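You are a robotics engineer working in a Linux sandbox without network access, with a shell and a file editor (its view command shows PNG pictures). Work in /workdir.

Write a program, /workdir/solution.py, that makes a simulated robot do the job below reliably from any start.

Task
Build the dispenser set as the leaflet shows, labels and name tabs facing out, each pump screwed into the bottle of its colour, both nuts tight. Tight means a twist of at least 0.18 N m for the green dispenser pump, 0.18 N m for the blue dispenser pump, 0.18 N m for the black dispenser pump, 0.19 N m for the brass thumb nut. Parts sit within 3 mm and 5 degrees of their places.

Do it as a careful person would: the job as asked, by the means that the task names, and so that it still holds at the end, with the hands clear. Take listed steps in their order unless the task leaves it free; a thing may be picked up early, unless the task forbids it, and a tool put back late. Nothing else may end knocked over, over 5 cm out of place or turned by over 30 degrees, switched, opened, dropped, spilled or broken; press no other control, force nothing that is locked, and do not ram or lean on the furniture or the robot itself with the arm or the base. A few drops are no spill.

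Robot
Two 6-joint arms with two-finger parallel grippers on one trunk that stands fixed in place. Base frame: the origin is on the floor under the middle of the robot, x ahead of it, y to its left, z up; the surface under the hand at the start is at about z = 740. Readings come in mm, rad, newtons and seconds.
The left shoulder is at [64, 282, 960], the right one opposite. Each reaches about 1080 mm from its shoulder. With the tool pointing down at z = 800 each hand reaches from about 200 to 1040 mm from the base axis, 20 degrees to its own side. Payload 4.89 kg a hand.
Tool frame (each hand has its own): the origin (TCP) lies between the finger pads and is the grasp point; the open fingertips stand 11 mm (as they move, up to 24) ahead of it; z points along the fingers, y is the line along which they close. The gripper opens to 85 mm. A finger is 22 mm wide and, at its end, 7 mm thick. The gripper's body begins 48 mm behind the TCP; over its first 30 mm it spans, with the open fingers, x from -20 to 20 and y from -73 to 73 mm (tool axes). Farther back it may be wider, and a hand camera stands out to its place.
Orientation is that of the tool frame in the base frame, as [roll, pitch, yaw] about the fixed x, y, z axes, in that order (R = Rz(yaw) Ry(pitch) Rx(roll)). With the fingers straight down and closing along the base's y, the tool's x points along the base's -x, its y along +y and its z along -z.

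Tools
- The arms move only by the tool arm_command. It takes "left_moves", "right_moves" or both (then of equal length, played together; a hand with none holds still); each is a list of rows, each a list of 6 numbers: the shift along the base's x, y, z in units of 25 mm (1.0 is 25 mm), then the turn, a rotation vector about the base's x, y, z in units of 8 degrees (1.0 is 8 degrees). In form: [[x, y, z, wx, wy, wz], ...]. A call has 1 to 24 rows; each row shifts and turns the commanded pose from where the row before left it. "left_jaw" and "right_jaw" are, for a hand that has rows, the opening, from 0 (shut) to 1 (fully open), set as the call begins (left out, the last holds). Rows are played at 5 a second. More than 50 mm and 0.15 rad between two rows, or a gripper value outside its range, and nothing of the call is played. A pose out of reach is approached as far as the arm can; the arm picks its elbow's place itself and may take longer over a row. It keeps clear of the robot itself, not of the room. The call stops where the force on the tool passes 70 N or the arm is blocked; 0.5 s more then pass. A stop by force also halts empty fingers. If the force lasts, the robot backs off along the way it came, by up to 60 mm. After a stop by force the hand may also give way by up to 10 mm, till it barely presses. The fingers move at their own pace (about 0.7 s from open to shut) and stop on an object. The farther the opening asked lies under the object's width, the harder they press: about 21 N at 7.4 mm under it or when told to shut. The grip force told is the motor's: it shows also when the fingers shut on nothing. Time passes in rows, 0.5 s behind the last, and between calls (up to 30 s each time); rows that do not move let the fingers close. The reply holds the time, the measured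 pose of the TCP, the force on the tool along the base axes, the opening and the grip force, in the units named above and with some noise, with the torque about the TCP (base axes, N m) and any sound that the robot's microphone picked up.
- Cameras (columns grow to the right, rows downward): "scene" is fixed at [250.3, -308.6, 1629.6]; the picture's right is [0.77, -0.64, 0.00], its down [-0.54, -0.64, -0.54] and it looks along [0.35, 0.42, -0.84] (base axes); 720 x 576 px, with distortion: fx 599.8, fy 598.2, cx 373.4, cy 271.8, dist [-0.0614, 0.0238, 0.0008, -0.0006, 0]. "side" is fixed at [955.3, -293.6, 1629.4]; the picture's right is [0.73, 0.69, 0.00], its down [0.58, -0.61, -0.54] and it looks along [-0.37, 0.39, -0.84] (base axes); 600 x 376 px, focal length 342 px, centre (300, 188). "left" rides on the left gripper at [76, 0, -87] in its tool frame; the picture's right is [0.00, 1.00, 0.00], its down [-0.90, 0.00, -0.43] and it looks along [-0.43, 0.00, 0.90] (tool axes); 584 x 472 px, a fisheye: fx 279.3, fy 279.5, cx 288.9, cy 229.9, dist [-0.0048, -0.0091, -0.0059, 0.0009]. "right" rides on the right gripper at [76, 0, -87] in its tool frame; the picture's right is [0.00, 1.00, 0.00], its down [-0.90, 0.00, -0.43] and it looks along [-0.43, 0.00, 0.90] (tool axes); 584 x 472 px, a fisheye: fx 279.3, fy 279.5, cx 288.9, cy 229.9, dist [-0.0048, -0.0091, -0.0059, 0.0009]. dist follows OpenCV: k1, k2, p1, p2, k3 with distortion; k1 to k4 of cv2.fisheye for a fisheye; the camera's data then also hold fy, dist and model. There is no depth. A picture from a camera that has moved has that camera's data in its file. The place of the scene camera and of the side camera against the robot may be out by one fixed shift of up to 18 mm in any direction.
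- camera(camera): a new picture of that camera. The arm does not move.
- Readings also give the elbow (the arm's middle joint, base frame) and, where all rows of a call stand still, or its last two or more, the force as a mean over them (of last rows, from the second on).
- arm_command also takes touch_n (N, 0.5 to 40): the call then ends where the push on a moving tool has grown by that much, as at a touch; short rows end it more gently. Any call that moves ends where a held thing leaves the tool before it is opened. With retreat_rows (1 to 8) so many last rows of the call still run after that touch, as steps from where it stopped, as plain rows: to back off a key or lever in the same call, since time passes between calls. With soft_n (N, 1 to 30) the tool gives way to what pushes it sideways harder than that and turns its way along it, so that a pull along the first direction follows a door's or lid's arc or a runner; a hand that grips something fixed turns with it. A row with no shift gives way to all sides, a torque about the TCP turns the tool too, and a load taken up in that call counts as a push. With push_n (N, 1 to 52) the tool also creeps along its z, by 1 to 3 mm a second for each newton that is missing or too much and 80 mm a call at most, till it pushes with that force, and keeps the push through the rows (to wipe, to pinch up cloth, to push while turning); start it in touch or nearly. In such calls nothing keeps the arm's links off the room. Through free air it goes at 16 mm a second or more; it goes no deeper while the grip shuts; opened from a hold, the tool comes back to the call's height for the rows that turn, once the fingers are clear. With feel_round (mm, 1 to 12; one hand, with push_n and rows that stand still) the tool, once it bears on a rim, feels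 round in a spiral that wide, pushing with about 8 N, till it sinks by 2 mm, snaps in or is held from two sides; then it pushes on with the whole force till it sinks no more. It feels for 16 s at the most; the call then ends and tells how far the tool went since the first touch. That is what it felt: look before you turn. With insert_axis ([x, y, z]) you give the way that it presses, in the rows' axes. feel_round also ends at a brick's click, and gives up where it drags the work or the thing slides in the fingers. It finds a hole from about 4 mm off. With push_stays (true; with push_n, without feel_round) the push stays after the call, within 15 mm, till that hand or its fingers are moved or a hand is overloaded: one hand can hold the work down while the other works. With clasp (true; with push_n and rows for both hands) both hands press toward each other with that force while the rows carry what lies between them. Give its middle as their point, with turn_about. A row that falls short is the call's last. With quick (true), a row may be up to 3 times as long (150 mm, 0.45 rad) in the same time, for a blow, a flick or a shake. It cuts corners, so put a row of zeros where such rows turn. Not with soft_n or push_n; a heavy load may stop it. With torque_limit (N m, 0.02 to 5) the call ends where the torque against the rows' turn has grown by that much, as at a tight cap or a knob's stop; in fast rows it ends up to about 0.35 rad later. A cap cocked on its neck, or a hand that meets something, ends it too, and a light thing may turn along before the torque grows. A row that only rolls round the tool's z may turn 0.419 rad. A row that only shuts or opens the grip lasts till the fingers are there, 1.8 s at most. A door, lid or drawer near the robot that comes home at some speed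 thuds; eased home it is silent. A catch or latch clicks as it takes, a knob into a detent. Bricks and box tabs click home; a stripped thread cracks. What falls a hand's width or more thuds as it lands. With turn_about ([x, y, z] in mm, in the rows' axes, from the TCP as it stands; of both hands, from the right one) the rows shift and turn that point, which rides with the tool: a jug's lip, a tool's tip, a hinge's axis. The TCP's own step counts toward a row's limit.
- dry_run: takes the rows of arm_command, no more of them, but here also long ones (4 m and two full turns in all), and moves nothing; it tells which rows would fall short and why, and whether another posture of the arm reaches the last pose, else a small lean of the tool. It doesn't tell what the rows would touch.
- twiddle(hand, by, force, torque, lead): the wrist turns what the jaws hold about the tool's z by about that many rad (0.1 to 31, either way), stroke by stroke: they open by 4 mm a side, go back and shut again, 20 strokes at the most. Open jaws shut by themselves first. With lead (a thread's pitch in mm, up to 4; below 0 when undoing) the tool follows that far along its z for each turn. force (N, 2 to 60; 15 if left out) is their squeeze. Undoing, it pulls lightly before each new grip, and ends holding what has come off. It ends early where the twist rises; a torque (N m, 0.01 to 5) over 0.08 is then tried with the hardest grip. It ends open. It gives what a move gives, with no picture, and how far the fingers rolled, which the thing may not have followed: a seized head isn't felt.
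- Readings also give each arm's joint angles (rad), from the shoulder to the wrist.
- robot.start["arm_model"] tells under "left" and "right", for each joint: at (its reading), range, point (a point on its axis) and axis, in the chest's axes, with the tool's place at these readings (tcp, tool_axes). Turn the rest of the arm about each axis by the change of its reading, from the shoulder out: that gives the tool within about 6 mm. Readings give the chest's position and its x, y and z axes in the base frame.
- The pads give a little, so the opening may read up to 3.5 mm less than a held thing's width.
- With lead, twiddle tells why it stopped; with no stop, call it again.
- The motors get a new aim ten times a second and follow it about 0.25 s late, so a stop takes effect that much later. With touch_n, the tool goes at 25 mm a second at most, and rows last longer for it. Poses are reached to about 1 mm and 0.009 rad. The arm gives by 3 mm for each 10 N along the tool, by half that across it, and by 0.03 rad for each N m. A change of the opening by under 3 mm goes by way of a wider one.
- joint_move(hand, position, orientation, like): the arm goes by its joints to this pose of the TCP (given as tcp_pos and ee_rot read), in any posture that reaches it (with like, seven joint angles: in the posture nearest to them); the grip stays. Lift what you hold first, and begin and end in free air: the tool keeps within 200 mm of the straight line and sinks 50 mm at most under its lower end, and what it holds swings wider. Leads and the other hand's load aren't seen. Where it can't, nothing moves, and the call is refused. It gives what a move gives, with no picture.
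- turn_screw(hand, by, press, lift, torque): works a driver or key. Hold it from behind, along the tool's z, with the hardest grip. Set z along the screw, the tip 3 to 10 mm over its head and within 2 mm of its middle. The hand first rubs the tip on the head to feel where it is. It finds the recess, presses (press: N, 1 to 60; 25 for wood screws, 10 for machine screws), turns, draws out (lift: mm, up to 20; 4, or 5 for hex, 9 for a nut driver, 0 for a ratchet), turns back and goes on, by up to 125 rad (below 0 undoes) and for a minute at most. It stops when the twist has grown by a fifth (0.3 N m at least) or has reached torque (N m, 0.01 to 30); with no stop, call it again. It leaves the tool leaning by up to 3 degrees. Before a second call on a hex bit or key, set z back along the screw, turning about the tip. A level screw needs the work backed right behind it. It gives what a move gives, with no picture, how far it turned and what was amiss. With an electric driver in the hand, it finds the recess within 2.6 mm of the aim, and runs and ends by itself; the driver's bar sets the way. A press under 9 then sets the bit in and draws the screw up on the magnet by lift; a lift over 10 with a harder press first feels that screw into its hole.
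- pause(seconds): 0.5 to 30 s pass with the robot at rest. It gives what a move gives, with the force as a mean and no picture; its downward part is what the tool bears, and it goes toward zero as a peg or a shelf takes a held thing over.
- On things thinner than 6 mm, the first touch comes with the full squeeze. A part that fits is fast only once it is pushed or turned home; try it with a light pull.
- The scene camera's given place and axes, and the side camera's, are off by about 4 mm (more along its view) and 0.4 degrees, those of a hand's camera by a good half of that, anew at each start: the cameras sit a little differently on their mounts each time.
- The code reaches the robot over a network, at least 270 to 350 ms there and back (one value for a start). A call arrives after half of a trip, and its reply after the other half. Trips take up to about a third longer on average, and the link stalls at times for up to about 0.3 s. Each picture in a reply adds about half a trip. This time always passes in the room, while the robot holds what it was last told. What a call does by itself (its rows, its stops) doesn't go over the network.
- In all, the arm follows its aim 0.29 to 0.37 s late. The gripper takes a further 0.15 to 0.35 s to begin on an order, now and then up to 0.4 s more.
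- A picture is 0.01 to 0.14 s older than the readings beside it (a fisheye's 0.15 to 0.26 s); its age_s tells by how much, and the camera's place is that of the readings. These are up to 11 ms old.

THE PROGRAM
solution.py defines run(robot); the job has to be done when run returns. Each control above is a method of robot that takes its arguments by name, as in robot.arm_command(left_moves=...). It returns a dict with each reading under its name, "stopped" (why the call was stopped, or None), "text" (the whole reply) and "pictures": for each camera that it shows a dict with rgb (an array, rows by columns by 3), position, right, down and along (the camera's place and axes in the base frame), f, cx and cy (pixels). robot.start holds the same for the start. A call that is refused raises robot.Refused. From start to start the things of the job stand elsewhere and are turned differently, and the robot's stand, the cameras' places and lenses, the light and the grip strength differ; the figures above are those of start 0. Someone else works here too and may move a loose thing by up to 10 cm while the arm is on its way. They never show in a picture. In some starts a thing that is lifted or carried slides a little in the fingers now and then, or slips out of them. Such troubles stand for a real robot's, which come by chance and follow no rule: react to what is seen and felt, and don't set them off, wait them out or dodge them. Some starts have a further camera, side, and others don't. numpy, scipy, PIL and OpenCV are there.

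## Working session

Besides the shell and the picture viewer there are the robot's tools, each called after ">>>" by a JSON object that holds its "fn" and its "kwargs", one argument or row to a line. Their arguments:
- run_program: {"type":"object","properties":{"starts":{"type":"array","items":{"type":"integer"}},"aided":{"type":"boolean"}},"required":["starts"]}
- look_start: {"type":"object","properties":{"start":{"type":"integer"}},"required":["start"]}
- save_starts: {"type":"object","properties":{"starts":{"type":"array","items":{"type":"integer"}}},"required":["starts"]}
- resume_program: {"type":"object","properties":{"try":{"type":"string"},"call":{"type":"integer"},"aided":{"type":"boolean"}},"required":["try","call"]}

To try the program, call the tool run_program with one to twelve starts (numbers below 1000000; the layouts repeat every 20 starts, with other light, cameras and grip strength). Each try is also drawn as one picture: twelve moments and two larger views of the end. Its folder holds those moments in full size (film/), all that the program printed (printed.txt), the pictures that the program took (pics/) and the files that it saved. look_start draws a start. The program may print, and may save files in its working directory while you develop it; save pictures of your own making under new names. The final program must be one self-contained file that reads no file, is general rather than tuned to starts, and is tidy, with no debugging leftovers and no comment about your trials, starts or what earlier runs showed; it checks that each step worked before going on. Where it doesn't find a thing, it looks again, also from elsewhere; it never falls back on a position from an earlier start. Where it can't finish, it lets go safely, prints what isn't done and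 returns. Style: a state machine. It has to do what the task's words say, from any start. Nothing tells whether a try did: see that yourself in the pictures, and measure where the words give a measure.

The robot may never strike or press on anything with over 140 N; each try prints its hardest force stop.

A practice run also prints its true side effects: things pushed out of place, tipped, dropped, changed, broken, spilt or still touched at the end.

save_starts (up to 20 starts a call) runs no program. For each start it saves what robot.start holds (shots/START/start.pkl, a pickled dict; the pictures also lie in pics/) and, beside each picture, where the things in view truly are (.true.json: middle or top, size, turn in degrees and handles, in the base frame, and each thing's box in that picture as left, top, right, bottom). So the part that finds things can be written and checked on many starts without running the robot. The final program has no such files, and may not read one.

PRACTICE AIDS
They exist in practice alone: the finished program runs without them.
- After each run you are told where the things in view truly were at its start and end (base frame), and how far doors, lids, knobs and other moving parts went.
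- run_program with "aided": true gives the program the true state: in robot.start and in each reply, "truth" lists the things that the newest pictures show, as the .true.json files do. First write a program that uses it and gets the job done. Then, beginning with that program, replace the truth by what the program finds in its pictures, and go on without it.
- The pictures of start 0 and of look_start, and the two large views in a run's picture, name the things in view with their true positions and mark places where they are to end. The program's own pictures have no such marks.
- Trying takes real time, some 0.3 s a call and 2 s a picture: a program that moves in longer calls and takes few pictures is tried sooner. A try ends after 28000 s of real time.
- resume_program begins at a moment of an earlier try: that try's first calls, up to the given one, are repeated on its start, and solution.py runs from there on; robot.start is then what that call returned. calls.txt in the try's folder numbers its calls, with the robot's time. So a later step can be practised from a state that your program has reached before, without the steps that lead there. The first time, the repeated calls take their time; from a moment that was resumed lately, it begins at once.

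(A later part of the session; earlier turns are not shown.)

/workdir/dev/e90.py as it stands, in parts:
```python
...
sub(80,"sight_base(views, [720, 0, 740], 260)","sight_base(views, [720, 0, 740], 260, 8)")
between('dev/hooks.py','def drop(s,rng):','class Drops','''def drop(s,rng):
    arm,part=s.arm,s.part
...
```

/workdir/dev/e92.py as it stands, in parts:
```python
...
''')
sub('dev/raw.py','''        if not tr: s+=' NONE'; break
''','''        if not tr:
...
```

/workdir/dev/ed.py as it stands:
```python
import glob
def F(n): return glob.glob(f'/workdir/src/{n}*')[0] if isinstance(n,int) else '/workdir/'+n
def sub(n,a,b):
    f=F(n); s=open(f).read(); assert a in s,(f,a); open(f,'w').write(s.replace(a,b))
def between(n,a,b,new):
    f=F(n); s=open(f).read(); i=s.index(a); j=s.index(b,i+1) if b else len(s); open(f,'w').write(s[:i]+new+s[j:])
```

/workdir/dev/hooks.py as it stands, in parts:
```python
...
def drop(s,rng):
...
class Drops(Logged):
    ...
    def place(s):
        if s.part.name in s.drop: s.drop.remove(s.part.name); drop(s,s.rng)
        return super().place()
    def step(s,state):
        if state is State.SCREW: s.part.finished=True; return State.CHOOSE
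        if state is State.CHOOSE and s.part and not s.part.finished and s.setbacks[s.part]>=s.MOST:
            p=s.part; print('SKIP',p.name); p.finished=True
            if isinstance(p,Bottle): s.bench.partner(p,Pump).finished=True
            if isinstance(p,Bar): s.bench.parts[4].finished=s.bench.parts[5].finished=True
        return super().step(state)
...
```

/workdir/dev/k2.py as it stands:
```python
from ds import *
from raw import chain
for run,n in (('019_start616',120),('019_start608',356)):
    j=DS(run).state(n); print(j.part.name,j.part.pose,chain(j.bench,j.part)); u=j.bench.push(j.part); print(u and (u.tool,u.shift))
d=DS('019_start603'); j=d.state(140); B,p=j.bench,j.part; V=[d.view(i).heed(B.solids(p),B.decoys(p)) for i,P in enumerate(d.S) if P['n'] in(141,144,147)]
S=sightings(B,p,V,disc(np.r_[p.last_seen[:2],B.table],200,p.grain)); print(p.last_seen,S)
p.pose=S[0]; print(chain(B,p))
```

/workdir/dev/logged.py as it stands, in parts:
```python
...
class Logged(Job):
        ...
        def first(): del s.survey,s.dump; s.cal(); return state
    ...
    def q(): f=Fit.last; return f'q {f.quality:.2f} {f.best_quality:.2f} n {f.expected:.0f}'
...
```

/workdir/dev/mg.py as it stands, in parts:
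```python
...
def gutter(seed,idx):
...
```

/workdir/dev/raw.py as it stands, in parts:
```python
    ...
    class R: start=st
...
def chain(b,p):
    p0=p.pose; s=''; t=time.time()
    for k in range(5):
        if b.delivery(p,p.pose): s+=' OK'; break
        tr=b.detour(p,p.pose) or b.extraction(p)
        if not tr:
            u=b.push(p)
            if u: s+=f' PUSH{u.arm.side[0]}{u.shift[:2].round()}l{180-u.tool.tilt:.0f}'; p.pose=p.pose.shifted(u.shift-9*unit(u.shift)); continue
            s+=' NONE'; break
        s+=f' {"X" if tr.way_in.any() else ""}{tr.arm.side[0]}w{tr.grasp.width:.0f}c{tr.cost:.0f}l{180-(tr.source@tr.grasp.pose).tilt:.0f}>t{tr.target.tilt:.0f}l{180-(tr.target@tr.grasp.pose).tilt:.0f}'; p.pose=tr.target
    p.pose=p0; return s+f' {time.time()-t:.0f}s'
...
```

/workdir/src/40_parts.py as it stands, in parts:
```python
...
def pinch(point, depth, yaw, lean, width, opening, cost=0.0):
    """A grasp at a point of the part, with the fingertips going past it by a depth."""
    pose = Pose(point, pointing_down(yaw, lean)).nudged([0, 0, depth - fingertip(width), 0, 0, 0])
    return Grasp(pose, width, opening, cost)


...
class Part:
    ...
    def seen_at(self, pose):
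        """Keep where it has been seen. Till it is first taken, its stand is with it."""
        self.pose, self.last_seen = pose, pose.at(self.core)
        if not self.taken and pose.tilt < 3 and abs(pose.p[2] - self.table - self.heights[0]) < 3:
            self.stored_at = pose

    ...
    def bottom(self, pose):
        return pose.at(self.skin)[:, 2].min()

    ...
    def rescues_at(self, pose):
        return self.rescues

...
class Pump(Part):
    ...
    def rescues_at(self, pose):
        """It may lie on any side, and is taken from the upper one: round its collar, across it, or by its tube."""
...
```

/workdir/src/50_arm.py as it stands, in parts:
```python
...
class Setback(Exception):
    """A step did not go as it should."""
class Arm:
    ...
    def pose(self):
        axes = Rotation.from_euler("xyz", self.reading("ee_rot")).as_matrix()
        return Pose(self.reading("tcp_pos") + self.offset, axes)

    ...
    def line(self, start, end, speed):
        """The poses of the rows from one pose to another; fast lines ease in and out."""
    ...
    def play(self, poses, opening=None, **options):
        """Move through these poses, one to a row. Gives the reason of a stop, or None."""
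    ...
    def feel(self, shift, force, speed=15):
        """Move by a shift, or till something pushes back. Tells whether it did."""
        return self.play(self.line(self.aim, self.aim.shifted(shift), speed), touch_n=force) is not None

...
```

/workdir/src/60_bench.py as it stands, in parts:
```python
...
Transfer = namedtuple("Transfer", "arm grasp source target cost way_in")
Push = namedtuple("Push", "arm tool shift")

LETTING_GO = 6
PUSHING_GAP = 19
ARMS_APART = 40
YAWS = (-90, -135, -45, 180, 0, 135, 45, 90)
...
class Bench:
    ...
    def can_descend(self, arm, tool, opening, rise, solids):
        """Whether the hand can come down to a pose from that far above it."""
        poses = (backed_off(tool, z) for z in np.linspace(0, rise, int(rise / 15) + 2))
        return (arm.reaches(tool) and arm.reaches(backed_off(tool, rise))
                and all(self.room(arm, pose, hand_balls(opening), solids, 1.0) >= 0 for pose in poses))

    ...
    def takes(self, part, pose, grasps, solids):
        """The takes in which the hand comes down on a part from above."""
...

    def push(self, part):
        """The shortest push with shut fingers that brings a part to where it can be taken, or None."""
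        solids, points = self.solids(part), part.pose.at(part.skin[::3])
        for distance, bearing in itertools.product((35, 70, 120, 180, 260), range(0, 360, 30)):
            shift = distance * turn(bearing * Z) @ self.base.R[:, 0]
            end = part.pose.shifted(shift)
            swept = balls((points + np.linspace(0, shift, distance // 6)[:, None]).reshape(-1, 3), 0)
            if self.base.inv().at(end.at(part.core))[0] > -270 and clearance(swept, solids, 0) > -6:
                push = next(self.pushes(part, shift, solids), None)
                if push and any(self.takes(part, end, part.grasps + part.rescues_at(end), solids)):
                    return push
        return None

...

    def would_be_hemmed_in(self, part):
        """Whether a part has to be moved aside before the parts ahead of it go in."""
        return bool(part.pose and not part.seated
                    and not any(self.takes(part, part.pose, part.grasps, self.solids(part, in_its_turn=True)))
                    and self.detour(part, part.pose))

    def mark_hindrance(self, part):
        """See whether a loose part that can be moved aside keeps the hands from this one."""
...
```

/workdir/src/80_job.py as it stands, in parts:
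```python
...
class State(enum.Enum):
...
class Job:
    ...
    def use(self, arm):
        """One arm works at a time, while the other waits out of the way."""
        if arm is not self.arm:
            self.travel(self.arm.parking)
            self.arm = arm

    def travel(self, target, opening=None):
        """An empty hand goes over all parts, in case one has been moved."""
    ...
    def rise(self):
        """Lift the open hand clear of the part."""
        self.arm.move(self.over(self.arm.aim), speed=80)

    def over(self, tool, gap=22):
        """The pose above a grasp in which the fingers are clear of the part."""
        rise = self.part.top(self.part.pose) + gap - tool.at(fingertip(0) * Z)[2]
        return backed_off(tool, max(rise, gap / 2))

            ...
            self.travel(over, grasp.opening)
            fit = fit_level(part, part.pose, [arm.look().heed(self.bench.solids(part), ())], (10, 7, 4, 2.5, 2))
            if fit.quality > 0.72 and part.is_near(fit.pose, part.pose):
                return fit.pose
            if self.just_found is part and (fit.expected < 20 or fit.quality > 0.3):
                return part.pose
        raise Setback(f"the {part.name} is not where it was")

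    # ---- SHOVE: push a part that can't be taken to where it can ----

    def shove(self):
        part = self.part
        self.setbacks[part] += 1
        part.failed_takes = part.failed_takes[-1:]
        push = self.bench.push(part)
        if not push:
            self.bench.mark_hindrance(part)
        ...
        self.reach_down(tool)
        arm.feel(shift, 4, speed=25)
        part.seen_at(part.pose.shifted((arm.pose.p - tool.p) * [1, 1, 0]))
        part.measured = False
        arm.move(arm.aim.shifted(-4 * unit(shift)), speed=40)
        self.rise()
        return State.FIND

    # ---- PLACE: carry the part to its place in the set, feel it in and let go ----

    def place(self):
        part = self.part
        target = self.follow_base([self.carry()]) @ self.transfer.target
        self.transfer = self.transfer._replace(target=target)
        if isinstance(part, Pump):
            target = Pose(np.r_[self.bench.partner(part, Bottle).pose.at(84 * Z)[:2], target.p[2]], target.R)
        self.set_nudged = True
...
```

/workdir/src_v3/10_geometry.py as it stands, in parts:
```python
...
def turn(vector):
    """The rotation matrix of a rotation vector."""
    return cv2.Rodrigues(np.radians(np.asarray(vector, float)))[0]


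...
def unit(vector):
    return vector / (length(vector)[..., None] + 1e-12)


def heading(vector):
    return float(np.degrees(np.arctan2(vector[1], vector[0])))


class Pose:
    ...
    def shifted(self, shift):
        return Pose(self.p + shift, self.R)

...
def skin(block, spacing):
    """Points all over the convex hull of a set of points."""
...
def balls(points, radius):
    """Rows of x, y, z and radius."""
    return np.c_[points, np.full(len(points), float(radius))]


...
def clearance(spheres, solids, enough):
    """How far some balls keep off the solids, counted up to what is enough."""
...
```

```bash
cd /workdir; cp src/60_bench.py /tmp/60_push.py; cp src/80_job.py /tmp/80_push.py; cd dev; cat > e93.py <<'EOF'
from ed import *
between(60,"    def push(self, part):","    def would_be_hemmed_in(",'''    def drags(self, part):
        """The ways to drag a lying part under shut fingers to where it can be taken, the shortest first."""
        solids, points = self.solids(part), part.pose.at(part.skin)
        back = points[points[:, 2] > points[:, 2].max() - 2]
        for distance, bearing in itertools.product((20, 40, 70, 120, 180, 260), range(0, 360, 30)):
            way = turn(bearing * Z) @ self.base.R[:, 0]
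            track = np.linspace(distance * way, 0, distance // 6)
            end, swept = part.pose.shifted(0.8 * track[0]), balls((points[::3] + track[:, None]).reshape(-1, 3), 0)
            if self.base.inv().at(end.at(part.core))[0] < -250 or clearance(swept, solids, 0) < -6:
                continue
            spots = back.mean(0) + np.outer((0, 0.7), ((back - back.mean(0)) @ way).max() * way)
            tools = [pinch(spot, -abs(lean) / 5, heading(way) + yaw, lean, 0, 0).pose
                     for lean in (0, 12, -12, 25, -25) for spot in spots for yaw in range(0, 360, 90)]
            drag = next((Drag(arm, tool, track[0]) for tool in tools for arm in self.arms
                         if all(self.can_descend(arm, tool.shifted(step), 0, 75, solids) for step in track)), None)
            if drag and any(self.takes(part, end, part.grasps + part.rescues_at(end), solids)):
                yield drag

''')
sub(60,'Push = namedtuple("Push", "arm tool shift")','Drag = namedtuple("Drag", "arm tool shift")')
sub(60,'PUSHING_GAP = 19\n','')
between(80,"    # ---- SHOVE","    # ---- PLACE: carry",'''    # ---- DRAG: slide a lying part that can't be taken to where it can ----

    def drag(self):
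        part = self.part
        self.setbacks[part] += 1
        part.failed_takes = part.failed_takes[-1:]
        drag = part.top(part.pose) - part.bottom(part.pose) < 60 and next(self.bench.drags(part), None)
        if not drag:
            self.bench.mark_hindrance(part)
            raise Setback(f"no hand can take the {part.name}")
        arm, tool, shift = drag
        self.use(arm)
        self.travel(self.over(tool), 0)
        if not arm.feel(tool.p - 4 * Z - arm.aim.p, 2):
            raise Setback(f"the {part.name} is not where it was")
        arm.play(arm.line(arm.aim, arm.aim.shifted(shift), 45), push_n=4, insert_axis=[0, 0, -1])
        part.seen_at(part.pose.shifted(shift))
        part.measured = False
        self.rise()
        return State.FIND

''')
sub(80,"SHOVE","DRAG")
sub('dev/hooks.py',"SHOVE","DRAG")
sub('dev/raw.py','u=b.push(p)','u=next(b.drags(p),None)')
sub('dev/raw.py','u.shift-9*unit(u.shift)','.9*u.shift')
sub('dev/k2.py','u=j.bench.push(j.part)','u=next(j.bench.drags(j.part),None)')
EOF
python3 e93.py; cd ..; awk 'length>120{print FILENAME": "FNR}' src/*.py; export OMP_NUM_THREADS=1 OPENBLAS_NUM_THREADS=1; cat > dev/k3.py <<'EOF'
from mg import *
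for seed in (1,9,13,15,21,23,27,31,41,42,43):
    s,B,p=gutter(seed,[0,1,2] if seed<20 else [4,5,6,7,8,10,11,12]); print(seed,'L%d'%s,p.name,(p.pose.at(p.skin.mean(0))-B.base.p).round()[:2],round(p.pose.tilt),chain(B,p),flush=True)
EOF
(timeout 550 python3 dev/k2.py > /tmp/m1.txt 2>&1 & timeout 550 python3 dev/k3.py > /tmp/m2.txt 2>&1; wait); cat /tmp/m1.txt /tmp/m2.txt
```

```text
black bottle [620.8, 64.6, 761.0] yaw 179.8 tilt 90.5  Xrw24c167l30>t90l15 lw49c47l30>t0l60 OK 26s
([622.3, 15.6, 806.5] yaw -30.1 tilt 180.0, array([-17.31,  10.02,   0.  ]))
green bottle [864.2, 27.0, 760.6] yaw -2.2 tilt 90.0  PUSHl[ 0. 70.]l12 rw24c73l12>t90l30 rw49c42l45>t0l45 OK 32s
([865.1, -16.3, 808.2] yaw 89.9 tilt 168.0, array([ 0.08, 70.  ,  0.  ]))
[830.03 434.88 944.92] [[891.7, 448.9, 758.8] yaw -113.0 tilt 90.0]
 lw49c5l15>t90l15 lw49c52l45>t0l45 OK 11s
1 L9 blue bottle [69. 15.] 90  PUSHl[ 0. 40.]l0 lw24c76l15>t90l15 lw49c46l30>t0l60 OK 26s
9 L8 green bottle [62. 66.] 90  PUSHl[ 0. 70.]l0 lw24c75l15>t90l15 rw49c42l45>t0l45 OK 22s
13 L17 green bottle [ 75. -42.] 90  PUSHr[  -0. -120.]l0 rw49c25l0>t90l0 lw49c43l45>t0l45 OK 32s
15 L18 green bottle [ 64. -13.] 90  PUSHl[  -0. -120.]l0 rw24c62l0>t90l0 lw49c43l45>t0l45 OK 28s
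21 L6 blue name tab [ 52. 143.] 90  PUSHl[ 0. 70.]l12 lw54c1l0>t90l0 rw54c42l45>t0l45 OK 5s
23 L0 black name tab [  66. -131.] 90  NONE 16s
27 L0 black name tab [58. 18.] 90  NONE 27s
31 L10 green name tab [ 51. 142.] 90  PUSHl[ 0. 70.]l12 lw54c3l0>t90l0 lw54c41l45>t0l45 OK 5s
41 L13 green name tab [ 63. 102.] 90  NONE 45s
42 L1 blue name tab [-114. -129.] 90  PUSHl[-20.   0.]l0 lw28c22l0>t90l0 lw54c44l45>t0l45 OK 4s
43 L10 black name tab [ 61. -92.] 90  NONE 21s
```

```bash
cd /workdir; dev/rng 019 605 957 1000 120 | grep -E "STATE PICK|measure"; dev/rng 019 608 429 623 150 | grep -E "STATE PICK|measure";  dev/build dev "import hooks; logged.HOOK=hooks.One; logged.RESUME=('019_start608',356)"
```

```text
#991 measure q 0.12 0.16 n 150 blue name tab [487.4,111.7,741.7] 45.7 t90.0 | TRUE ([498,102,740] -134.0 t0,90)
#991 STATE PICK blue name tab 2223.2 2143 244
#463 measure q 0.05 0.07 n 123 left nut [603.8,11.7,747.3] 78.0 t58.1 | TRUE ([604,6,733] 56.0 t0,57)
#463 STATE PICK left nut 1038.5 1119 107
#489 measure q 0.08 0.12 n 126 left nut [555.5,-188.7,739.7] -2.1 t0.0 | TRUE ([556,-190,740] -30.0 t0,0)
#489 STATE PICK left nut 1099.8 1182 113
#516 STATE PICK right nut 1160.8 1254 118
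#541 STATE PICK black pump 1217.7 1325 127
#587 measure q 0.10 0.09 n 131 black pump [848.2,-292.1,778.6] -113.3 t133.6 | TRUE ([880,-295,859] -112.0 t0,133)
#587 STATE PICK black pump 1320.6 1437 142
#613 measure q 0.11 0.07 n 98 black pump [534.7,-249.4,754.2] -174.1 t89.0 | TRUE ([539,-294,844] -174.0 t0,90)
#613 STATE PICK black pump 1406.3 1552 172
```

>>> {"fn": "resume_program", "kwargs": {
  "try": "019_start608",
  "call": 356,
  "aided": true
}}

```text
start 608: the program ran to its end; ended at 1174 s after 143 calls; force stops 0; side effects: none; picture: runs/020_start608/film.png
truly, at the start (base frame, mm): body wash bottle middle [810.0, 113.0, 804.0], turned -93.0 degrees; green name tab middle [698.0, 193.0, 759.0], turned -96.0 degrees; conditioner bottle middle [791.0, 285.0, 804.0], turned -71.0 degrees; blue name tab middle [738.0, 189.0, 759.0], turned -96.0 degrees; lotion bottle middle [697.0, 99.0, 804.0], turned -11.0 degrees; black name tab middle [658.0, 197.0, 759.0], turned -96.0 degrees; locking bar middle [636.0, -87.0, 756.0], turned -86.0 degrees; drip trough middle [550.0, -31.0, 748.0], turned -94.0 degrees; green dispenser pump middle [782.0, -360.0, 811.0], turned -91.0 degrees; blue dispenser pump middle [643.0, -358.0, 811.0], turned -91.0 degrees; black dispenser pump middle [712.0, -359.0, 811.0], turned -91.0 degrees; brass thumb nut middle [482.0, -86.0, 747.0], turned 55.0 degrees; brass thumb nut middle [686.0, -470.0, 747.0], turned -159.0 degrees; blue dispenser pump head middle [643.0, -363.0, 896.0], slid to -0.0 (shut 0.0, open 11.0); black dispenser pump head middle [713.0, -364.0, 896.0], slid to -0.0 (shut 0.0, open 11.0); green dispenser pump head middle [783.0, -365.0, 896.0], slid to -0.0 (shut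 0.0, open 11.0)
truly, at the end (base frame, mm): body wash bottle middle [784.0, -28.0, 810.0], turned -91.0 degrees; green name tab middle [700.0, 193.0, 759.0], turned -96.0 degrees; conditioner bottle middle [786.0, -100.0, 810.0], turned -88.0 degrees; blue name tab middle [740.0, 189.0, 759.0], turned -96.0 degrees; lotion bottle middle [785.0, -171.0, 810.0], turned -90.0 degrees; black name tab middle [660.0, 198.0, 759.0], turned -97.0 degrees; locking bar middle [636.0, -87.0, 756.0], turned -86.0 degrees; drip trough middle [550.0, -31.0, 748.0], turned -94.0 degrees; green dispenser pump middle [782.0, -360.0, 811.0], turned -91.0 degrees; blue dispenser pump middle [643.0, -358.0, 811.0], turned -91.0 degrees; black dispenser pump middle [712.0, -359.0, 811.0], turned -91.0 degrees; brass thumb nut middle [482.0, -86.0, 747.0], turned 55.0 degrees; brass thumb nut middle [686.0, -470.0, 747.0], turned -159.0 degrees; lock cover middle [560.0, 710.0, 754.0], turned -89.0 degrees; switch module middle [590.0, -580.0, 757.0], turned -87.0 degrees; blue dispenser pump head middle [643.0, -363.0, 896.0], slid to -0.0 (shut 0.0, open 11.0)
truly, parts that move: blue dispenser pump head slides from 0 (shut) to 11 (open) mm: -0 at the start, -0 to -0 on the way, -0 at the end; black dispenser pump head slides from 0 (shut) to 11 (open) mm: -0 at the start, -0 to -0 on the way, -0 at the end; green dispenser pump head slides from 0 (shut) to 11 (open) mm: -0 at the start, -0 to -0 on the way, -0 at the end
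Not done: locking bar, left nut, right nut, black pump, blue pump, green pump, drip trough, black name tab, blue name tab, green name tab.
calls 499 real 400 cpu 70
```

```bash
cd /workdir; dev/rng 020 608 356 364 190; dev/bl 020 608 362 499 150 | grep -v -E "guess|over q"; dev/build dev "import hooks; logged.HOOK=hooks.One; hooks.One.FORCE=2; logged.RESUME=('019_start605',991)"
```

```text
#356 STATE SURVEY green bottle 805.9 0 1
#356 STATE REVIEW green bottle 805.9 0 1
#357 r 2 [865.6,-70.6,948.6] [-1.571] w 85.3 g0 F [0.8,-0.1,-0.7] 
#358 r 19 {jaw: 1.0} [700.7,-62.3,949.7] [2.539] w 85.3 g0 F [0.3,0.8,0.2] 
#360 shot 0 right REVIEW green bottle
#361 r 8 {jaw: 1.0} [688.1,-100.2,949.8] [-3.141] w 85.3 g0 F [0.2,-0.1,-0.1] 
#363 shot 1 right REVIEW green bottle
#364 r 8 {jaw: 1.0} [700.3,-138.8,949.7] [-2.527] w 85.3 g0 F [0.1,0.5,-0.4] 
#366 set q 0.83 0.85 black bottle [785,-171,745] -89 t0.5 | T ([785,-171,746] -90 t0,0)
#366 set q 0.82 0.85 blue bottle [785,-100,745] -87 t0.2 | T ([786,-100,746] -88 t0,0)
#366 set q 0.62 0.85 green bottle [864,26,760] -2.3 t90 | T ([862,-38,731] -2.0 t0,90)
#366 set q 0.92 0.95 locking bar [635,-86,754] 94 t0.1 | T ([636,-87,754] -86 t0,0)
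#366 set q 0.00 0.00 left nut None | T ([482,-86,740] 55 t0,0)
#366 set q 1.00 0.84 right nut [685,-469,739] 0.3 t0.2 | T ([686,-470,740] -159 t0,0)
#366 set q 0.79 0.79 black pump [712,-358,854] -90 t0.6 | T ([712,-359,855] -91 t0,0)
#366 set q 0.88 0.44 blue pump [642,-357,855] -90 t0.2 | T ([643,-358,855] -91 t0,0)
#366 set q 0.90 0.45 green pump [782,-359,854] -89 t0.1 | T ([782,-360,855] -91 t0,0)
#366 set q 1.00 0.59 drip trough [549,-31,739] 85 t0.2 | T ([550,-31,740] -94 t0,0)
#366 set q 0.70 0.69 black tab [659,197,744] -96 t0.1 | T ([660,198,745] -97 t0,0)
#366 set q 0.79 0.79 blue tab [739,188,745] -96 t0.4 | T ([740,189,745] -96 t0,0)
#366 set q 0.70 0.70 green tab [699,192,744] -96 t0.3 | T ([700,193,745] -96 t0,0)
#370 l 9 [864,-16,807] [1.567] w 0.2 g31 F [-0.1,0.4,0.3] STOP9 
#382 measure q 0.88 0.89 green bottle [860,45,758] -1.6 t90 | T ([859,-19,737] -2.0 t0,90)
#384 l 9 [864,28,802] [-1.569] w 0.0 g28 F [0.7,-0.9,0.6] STOP9 
#398 measure q 0.95 0.98 green bottle [862,52,758] -2.4 t90 | T ([859,-12,739] -2.0 t0,90)
#400 l 9 [856,36,801] [-1.569] w 0.0 g32 F [0.3,0.3,1] STOP9 
#414 measure q 0.92 0.94 green bottle [862,71,759] -2.2 t90 | T ([860,8,738] -2.0 t0,90)
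#424 TR right w 24 tool [854,-47,778] -92 t170 to [583,-278,758] -135 t90 tool [499,-194,779] 134 t180.0
#431 held SLID q 0.00 0.00 green bottle [587,-279,836] -135 t91 | T ([545,-238,804] -134 t0,90)
#432 r 24 [500,-194,777] [2.354] w 22 g40 F [-0.3,-0.5,1] STOP17 
#444 measure q 0.92 0.94 green bottle [593,-279,758] -133 t90 | T ([547,-237,739] -133 t0,90)
#450 TR right w 49 tool [539,-227,767] 140 t134 to [554,-189,739] -90 t0.0 tool [564,-189,814] 179 t135.0
#455 held q 0.00 0.00 green bottle [553,-189,809] -90 t0.2 | T ([554,-190,809] -94 t0,0)
#456 r 23 [564,-189,816] [3.138] w 48 g39 F [-0.5,0.5,1.6] STOP16 
#468 measure q 0.76 0.79 green bottle [554,-188,739] -93 t0.0 | T ([555,-189,740] -94 t0,0)
#477 TR left w 38 tool [554,-188,836] 86 t180 to [785,-27,745] -90 t0.0 tool [785,-27,842] 89 t180.0
#482 held q 0.00 0.00 green bottle [786,-27,815] -89 t0.2 | T ([787,-29,816] -91 t0,0)
#485 l 14 [784,-27,842] [1.566] w 37 g39 F [-0.4,-0.5,1.3] STOP14 
#496 set q 0.91 0.91 green bottle [785,-27,745] -91 t0.2 | T ([784,-28,746] -91 t0,0)
```

>>> {"fn": "resume_program", "kwargs": {
  "try": "019_start605",
  "call": 991,
  "aided": true
}}

```text
start 605: the program ran to its end; ended at 2232 s after 4 calls; force stops 0; side effects: none; picture: runs/021_start605/film.png
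truly, at the start (base frame, mm): body wash bottle middle [708.0, 249.0, 804.0], turned 3.0 degrees; green name tab middle [485.0, 265.0, 759.0], turned -90.0 degrees; conditioner bottle middle [744.0, 339.0, 804.0], turned -155.0 degrees; blue name tab middle [525.0, 265.0, 759.0], turned -90.0 degrees; lotion bottle middle [593.0, 291.0, 804.0], turned -109.0 degrees; black name tab middle [445.0, 265.0, 759.0], turned -90.0 degrees; locking bar middle [535.0, 43.0, 756.0], turned -92.0 degrees; drip trough middle [399.0, 103.0, 748.0], turned 87.0 degrees; green dispenser pump middle [604.0, -305.0, 811.0], turned -97.0 degrees; blue dispenser pump middle [466.0, -287.0, 811.0], turned -97.0 degrees; black dispenser pump middle [535.0, -296.0, 811.0], turned -97.0 degrees; brass thumb nut middle [440.0, -115.0, 747.0], turned 53.0 degrees; brass thumb nut middle [529.0, -136.0, 747.0], turned 116.0 degrees; green dispenser pump head middle [604.0, -310.0, 896.0], slid to -0.0 (shut 0.0, open 11.0); black dispenser pump head middle [534.0, -301.0, 896.0], slid to -0.0 (shut 0.0, open 11.0); blue dispenser pump head middle [465.0, -292.0, 896.0], slid to -0.0 (shut 0.0, open 11.0)
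truly, at the end (base frame, mm): body wash bottle middle [685.0, 123.0, 810.0], turned -90.0 degrees; green name tab middle [485.0, 263.0, 759.0], turned -92.0 degrees; conditioner bottle middle [685.0, 49.0, 810.0], turned -90.0 degrees; blue name tab middle [528.0, 111.0, 754.0], turned -89.0 degrees; lotion bottle middle [685.0, -21.0, 810.0], turned -90.0 degrees; black name tab middle [607.0, -25.0, 786.0], turned -94.0 degrees; locking bar middle [685.0, 49.0, 856.0], turned -90.0 degrees; drip trough middle [491.0, 91.0, 748.0], turned 91.0 degrees; green dispenser pump middle [685.0, 123.0, 822.0], turned 86.0 degrees; blue dispenser pump middle [547.0, -65.0, 756.0], turned 176.0 degrees; black dispenser pump middle [689.0, -19.0, 828.0], turned 74.0 degrees; brass thumb nut middle [685.0, -78.0, 871.0], turned 42.0 degrees; brass thumb nut middle [685.0, 178.0, 871.0], turned -2.0 degrees; bar rest middle [536.0, 43.0, 747.0], turned -93.0 degrees; blue dispenser pump head middle [547.0, 20.0, 753.0], slid to -0.0 (shut 0.0, open 11.0); tab block middle [485.0, 264.0, 747.0], turned -92.0 degrees
truly, parts that move: green dispenser pump head slides from 0 (shut) to 11 (open) mm: -0 at the start, -0 to -0 on the way, -0 at the end; black dispenser pump head slides from 0 (shut) to 11 (open) mm: -0 at the start, -0 to -0 on the way, -0 at the end; blue dispenser pump head slides from 0 (shut) to 11 (open) mm: -0 at the start, -0 to -0 on the way, -0 at the end
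Traceback (most recent call last):
  File "/workdir/dev/logged.py", line 86, in run
    try: j.run()
         ~~~~~^^
  File "/workdir/src/80_job.py", line 58, in run
    state = self.step(state)
  File "/workdir/dev/hooks.py", line 70, in step
    return super().step(state)
           ~~~~~~~~~~~~^^^^^^^
  File "/workdir/dev/logged.py", line 23, in step
    try: return super().step(state)
                ~~~~~~~~~~~~^^^^^^^
  File "/workdir/src/80_job.py", line 66, in step
    return getattr(self, state.name.lower())()
           ~~~~~~~~~~~~~~~~~~~~~~~~~~~~~~~~~^^
  File "/workdir/src/80_job.py", line 206, in find
    for guess in self.guesses():
                 ~~~~~~~~~~~~^^
  File "/workdir/dev/logged.py", line 46, in guesses
    for g in super().guesses(): s.tell('guess',s.part,g); yield g
                                ~~~~~~^^^^^^^^^^^^^^^^^^
  File "/workdir/dev/logged.py", line 82, in <lambda>
    Logged.tell=lambda s,w,p,pose: s.tell0(w+('' if 'stock' in w else ' '+q()),p,pose)
                                                                          ~^^
  File "/workdir/dev/logged.py", line 72, in q
    def q(): f=Fit.last; return f'q {f.quality:.2f} {f.best_quality:.2f} n {f.expected:.0f}'
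               ^^^^^^^^
AttributeError: type object 'Fit' has no attribute 'last'
calls 995 real 7 cpu 3
```

```bash
cd /workdir; dev/lg 020 608 | grep -E "^#(369|370|371|372|383|384|385|386|399|400|401|402) " | cut -c1-330
```

```text
#369 arm l 4 {jaw: 0.0} [864.7,-15.8,827.1] [1.567] w 0.2 g 31.8 F [-0.8,0.6,0.2] T [0,0.01,0.02] 
#370 arm l 9 {touch_n: 2} [864.5,-16.8,807.8] [1.567] w 0.2 g 31.5 F [-0.1,0.4,0.3] T [0.02,0.01,0.02] STOP9 
#371 arm l 8 {push_n: 4,insert_axis: [0,0,-1]} [864.2,53.2,802.7] [1.567] w 0.2 g 31.5 F [0.6,-0.1,-0.3] T [-0.02,0.03,-0.02] 
#372 arm l 2 [864.6,53.1,829] [1.567] w 0.2 g 31.4 F [-1.1,-0.2,0.8] T [-0.02,-0.01,-0.02] 
#372 STATE FIND green bottle 859.4 57 19
#372 BELIEF guess q 0.70 0.70 n 100 green bottle [864.3,97,760.6] yaw -2.2 tilt 90.0 | TRUE ([859,-19,737] yaw -2.0 tilt 0,90)
#383 arm l 2 {jaw: 0.0} [864.2,28.9,824.3] [-1.569] w 0.0 g 29.0 F [-0.8,0.5,0.1] T [0.01,-0.04,-0.02] 
#384 arm l 9 {touch_n: 2} [864.2,28.9,802.3] [-1.569] w 0.0 g 28.8 F [0.7,-0.9,0.6] T [-0.02,-0.01,-0.01] STOP9 
#385 arm l 3 {push_n: 4,insert_axis: [0,0,-1]} [864.9,49,804.7] [-1.569] w 0.0 g 30.0 F [0.4,-1,8.5] T [-0.16,0.01,0.03] 
#386 arm l 2 [865,49.5,819.5] [-1.569] w 0.0 g 29.6 F [0.4,0.5,0.4] T [-0.02,-0.04,0.04] 
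#386 STATE FIND green bottle 889.0 87 25
#386 BELIEF guess q 0.88 0.89 n 128 green bottle [860.9,65.2,758.8] yaw -1.6 tilt 90.0 | TRUE ([859,-12,739] yaw -2.0 tilt 0,90)
#399 arm l 3 {jaw: 0.0} [852.1,37.4,821.5] [-1.569] w 0.0 g 31.8 F [-0.1,-0.1,-0.6] T [0.01,0,-0.01] 
#400 arm l 9 {touch_n: 2} [856.9,36.1,801.8] [-1.569] w 0.0 g 32.2 F [0.3,0.3,1] T [0.01,0,0.03] STOP9 
#401 arm l 3 {push_n: 4,insert_axis: [0,0,-1]} [856.6,55.9,801.8] [-1.571] w 0.0 g 29.8 F [-0.5,-3,5.8] T [-0.13,-0.01,0.01] 
#402 arm l 2 [856.7,56.6,820.3] [-1.571] w 0.0 g 32.0 F [0.9,-0.9,1] T [0,0.01,-0.02] 
#402 STATE FIND green bottle 926.9 121 31
#402 BELIEF guess q 0.95 0.98 n 130 green bottle [862.2,72.3,758.2] yaw -2.4 tilt 90.0 | TRUE ([860,8,738] yaw -2.0 tilt 0,90)
```

```bash
cd /workdir/dev; cat > e94.py <<'EOF'
from ed import *
sub(80,"arm.play(arm.line(arm.aim, arm.aim.shifted(shift), 45), push_n=4,","arm.play([arm.aim] * 3 + arm.line(arm.aim, arm.aim.shifted(shift), 25), push_n=4,")
sub('dev/hooks.py','''drop(s,s.rng)
''','''s.force=s.rng.random()<.6; drop(s,s.rng)
''')
sub('dev/hooks.py','''    def step(s,state):
        if state is State.SCREW: s.part.finished=True''','''    force=False
    def step(s,state):
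        if state is State.PICK and s.force:
            s.force=False; p=s.part
            if p.top(p.pose)<s.bench.table+50 and p.bottom(p.pose)<s.bench.table+2: state=State.DRAG; s.setbacks[p]-=1
        if state is State.SCREW: s.part.finished=True''')
sub('dev/hooks.py','MOST=6','MOST=9')
sub('dev/logged.py',"def q(): f=Fit.last; return f'q","def q(): f=getattr(Fit,'last',None); return '' if not f else f'q")
EOF
python3 e94.py; cd ..;  awk 'length>120{print FILENAME": "FNR}' src/*.py; dev/build dev "import hooks; logged.HOOK=hooks.Drops; logged.LIMIT=3300"
```

```text
(no output)
```

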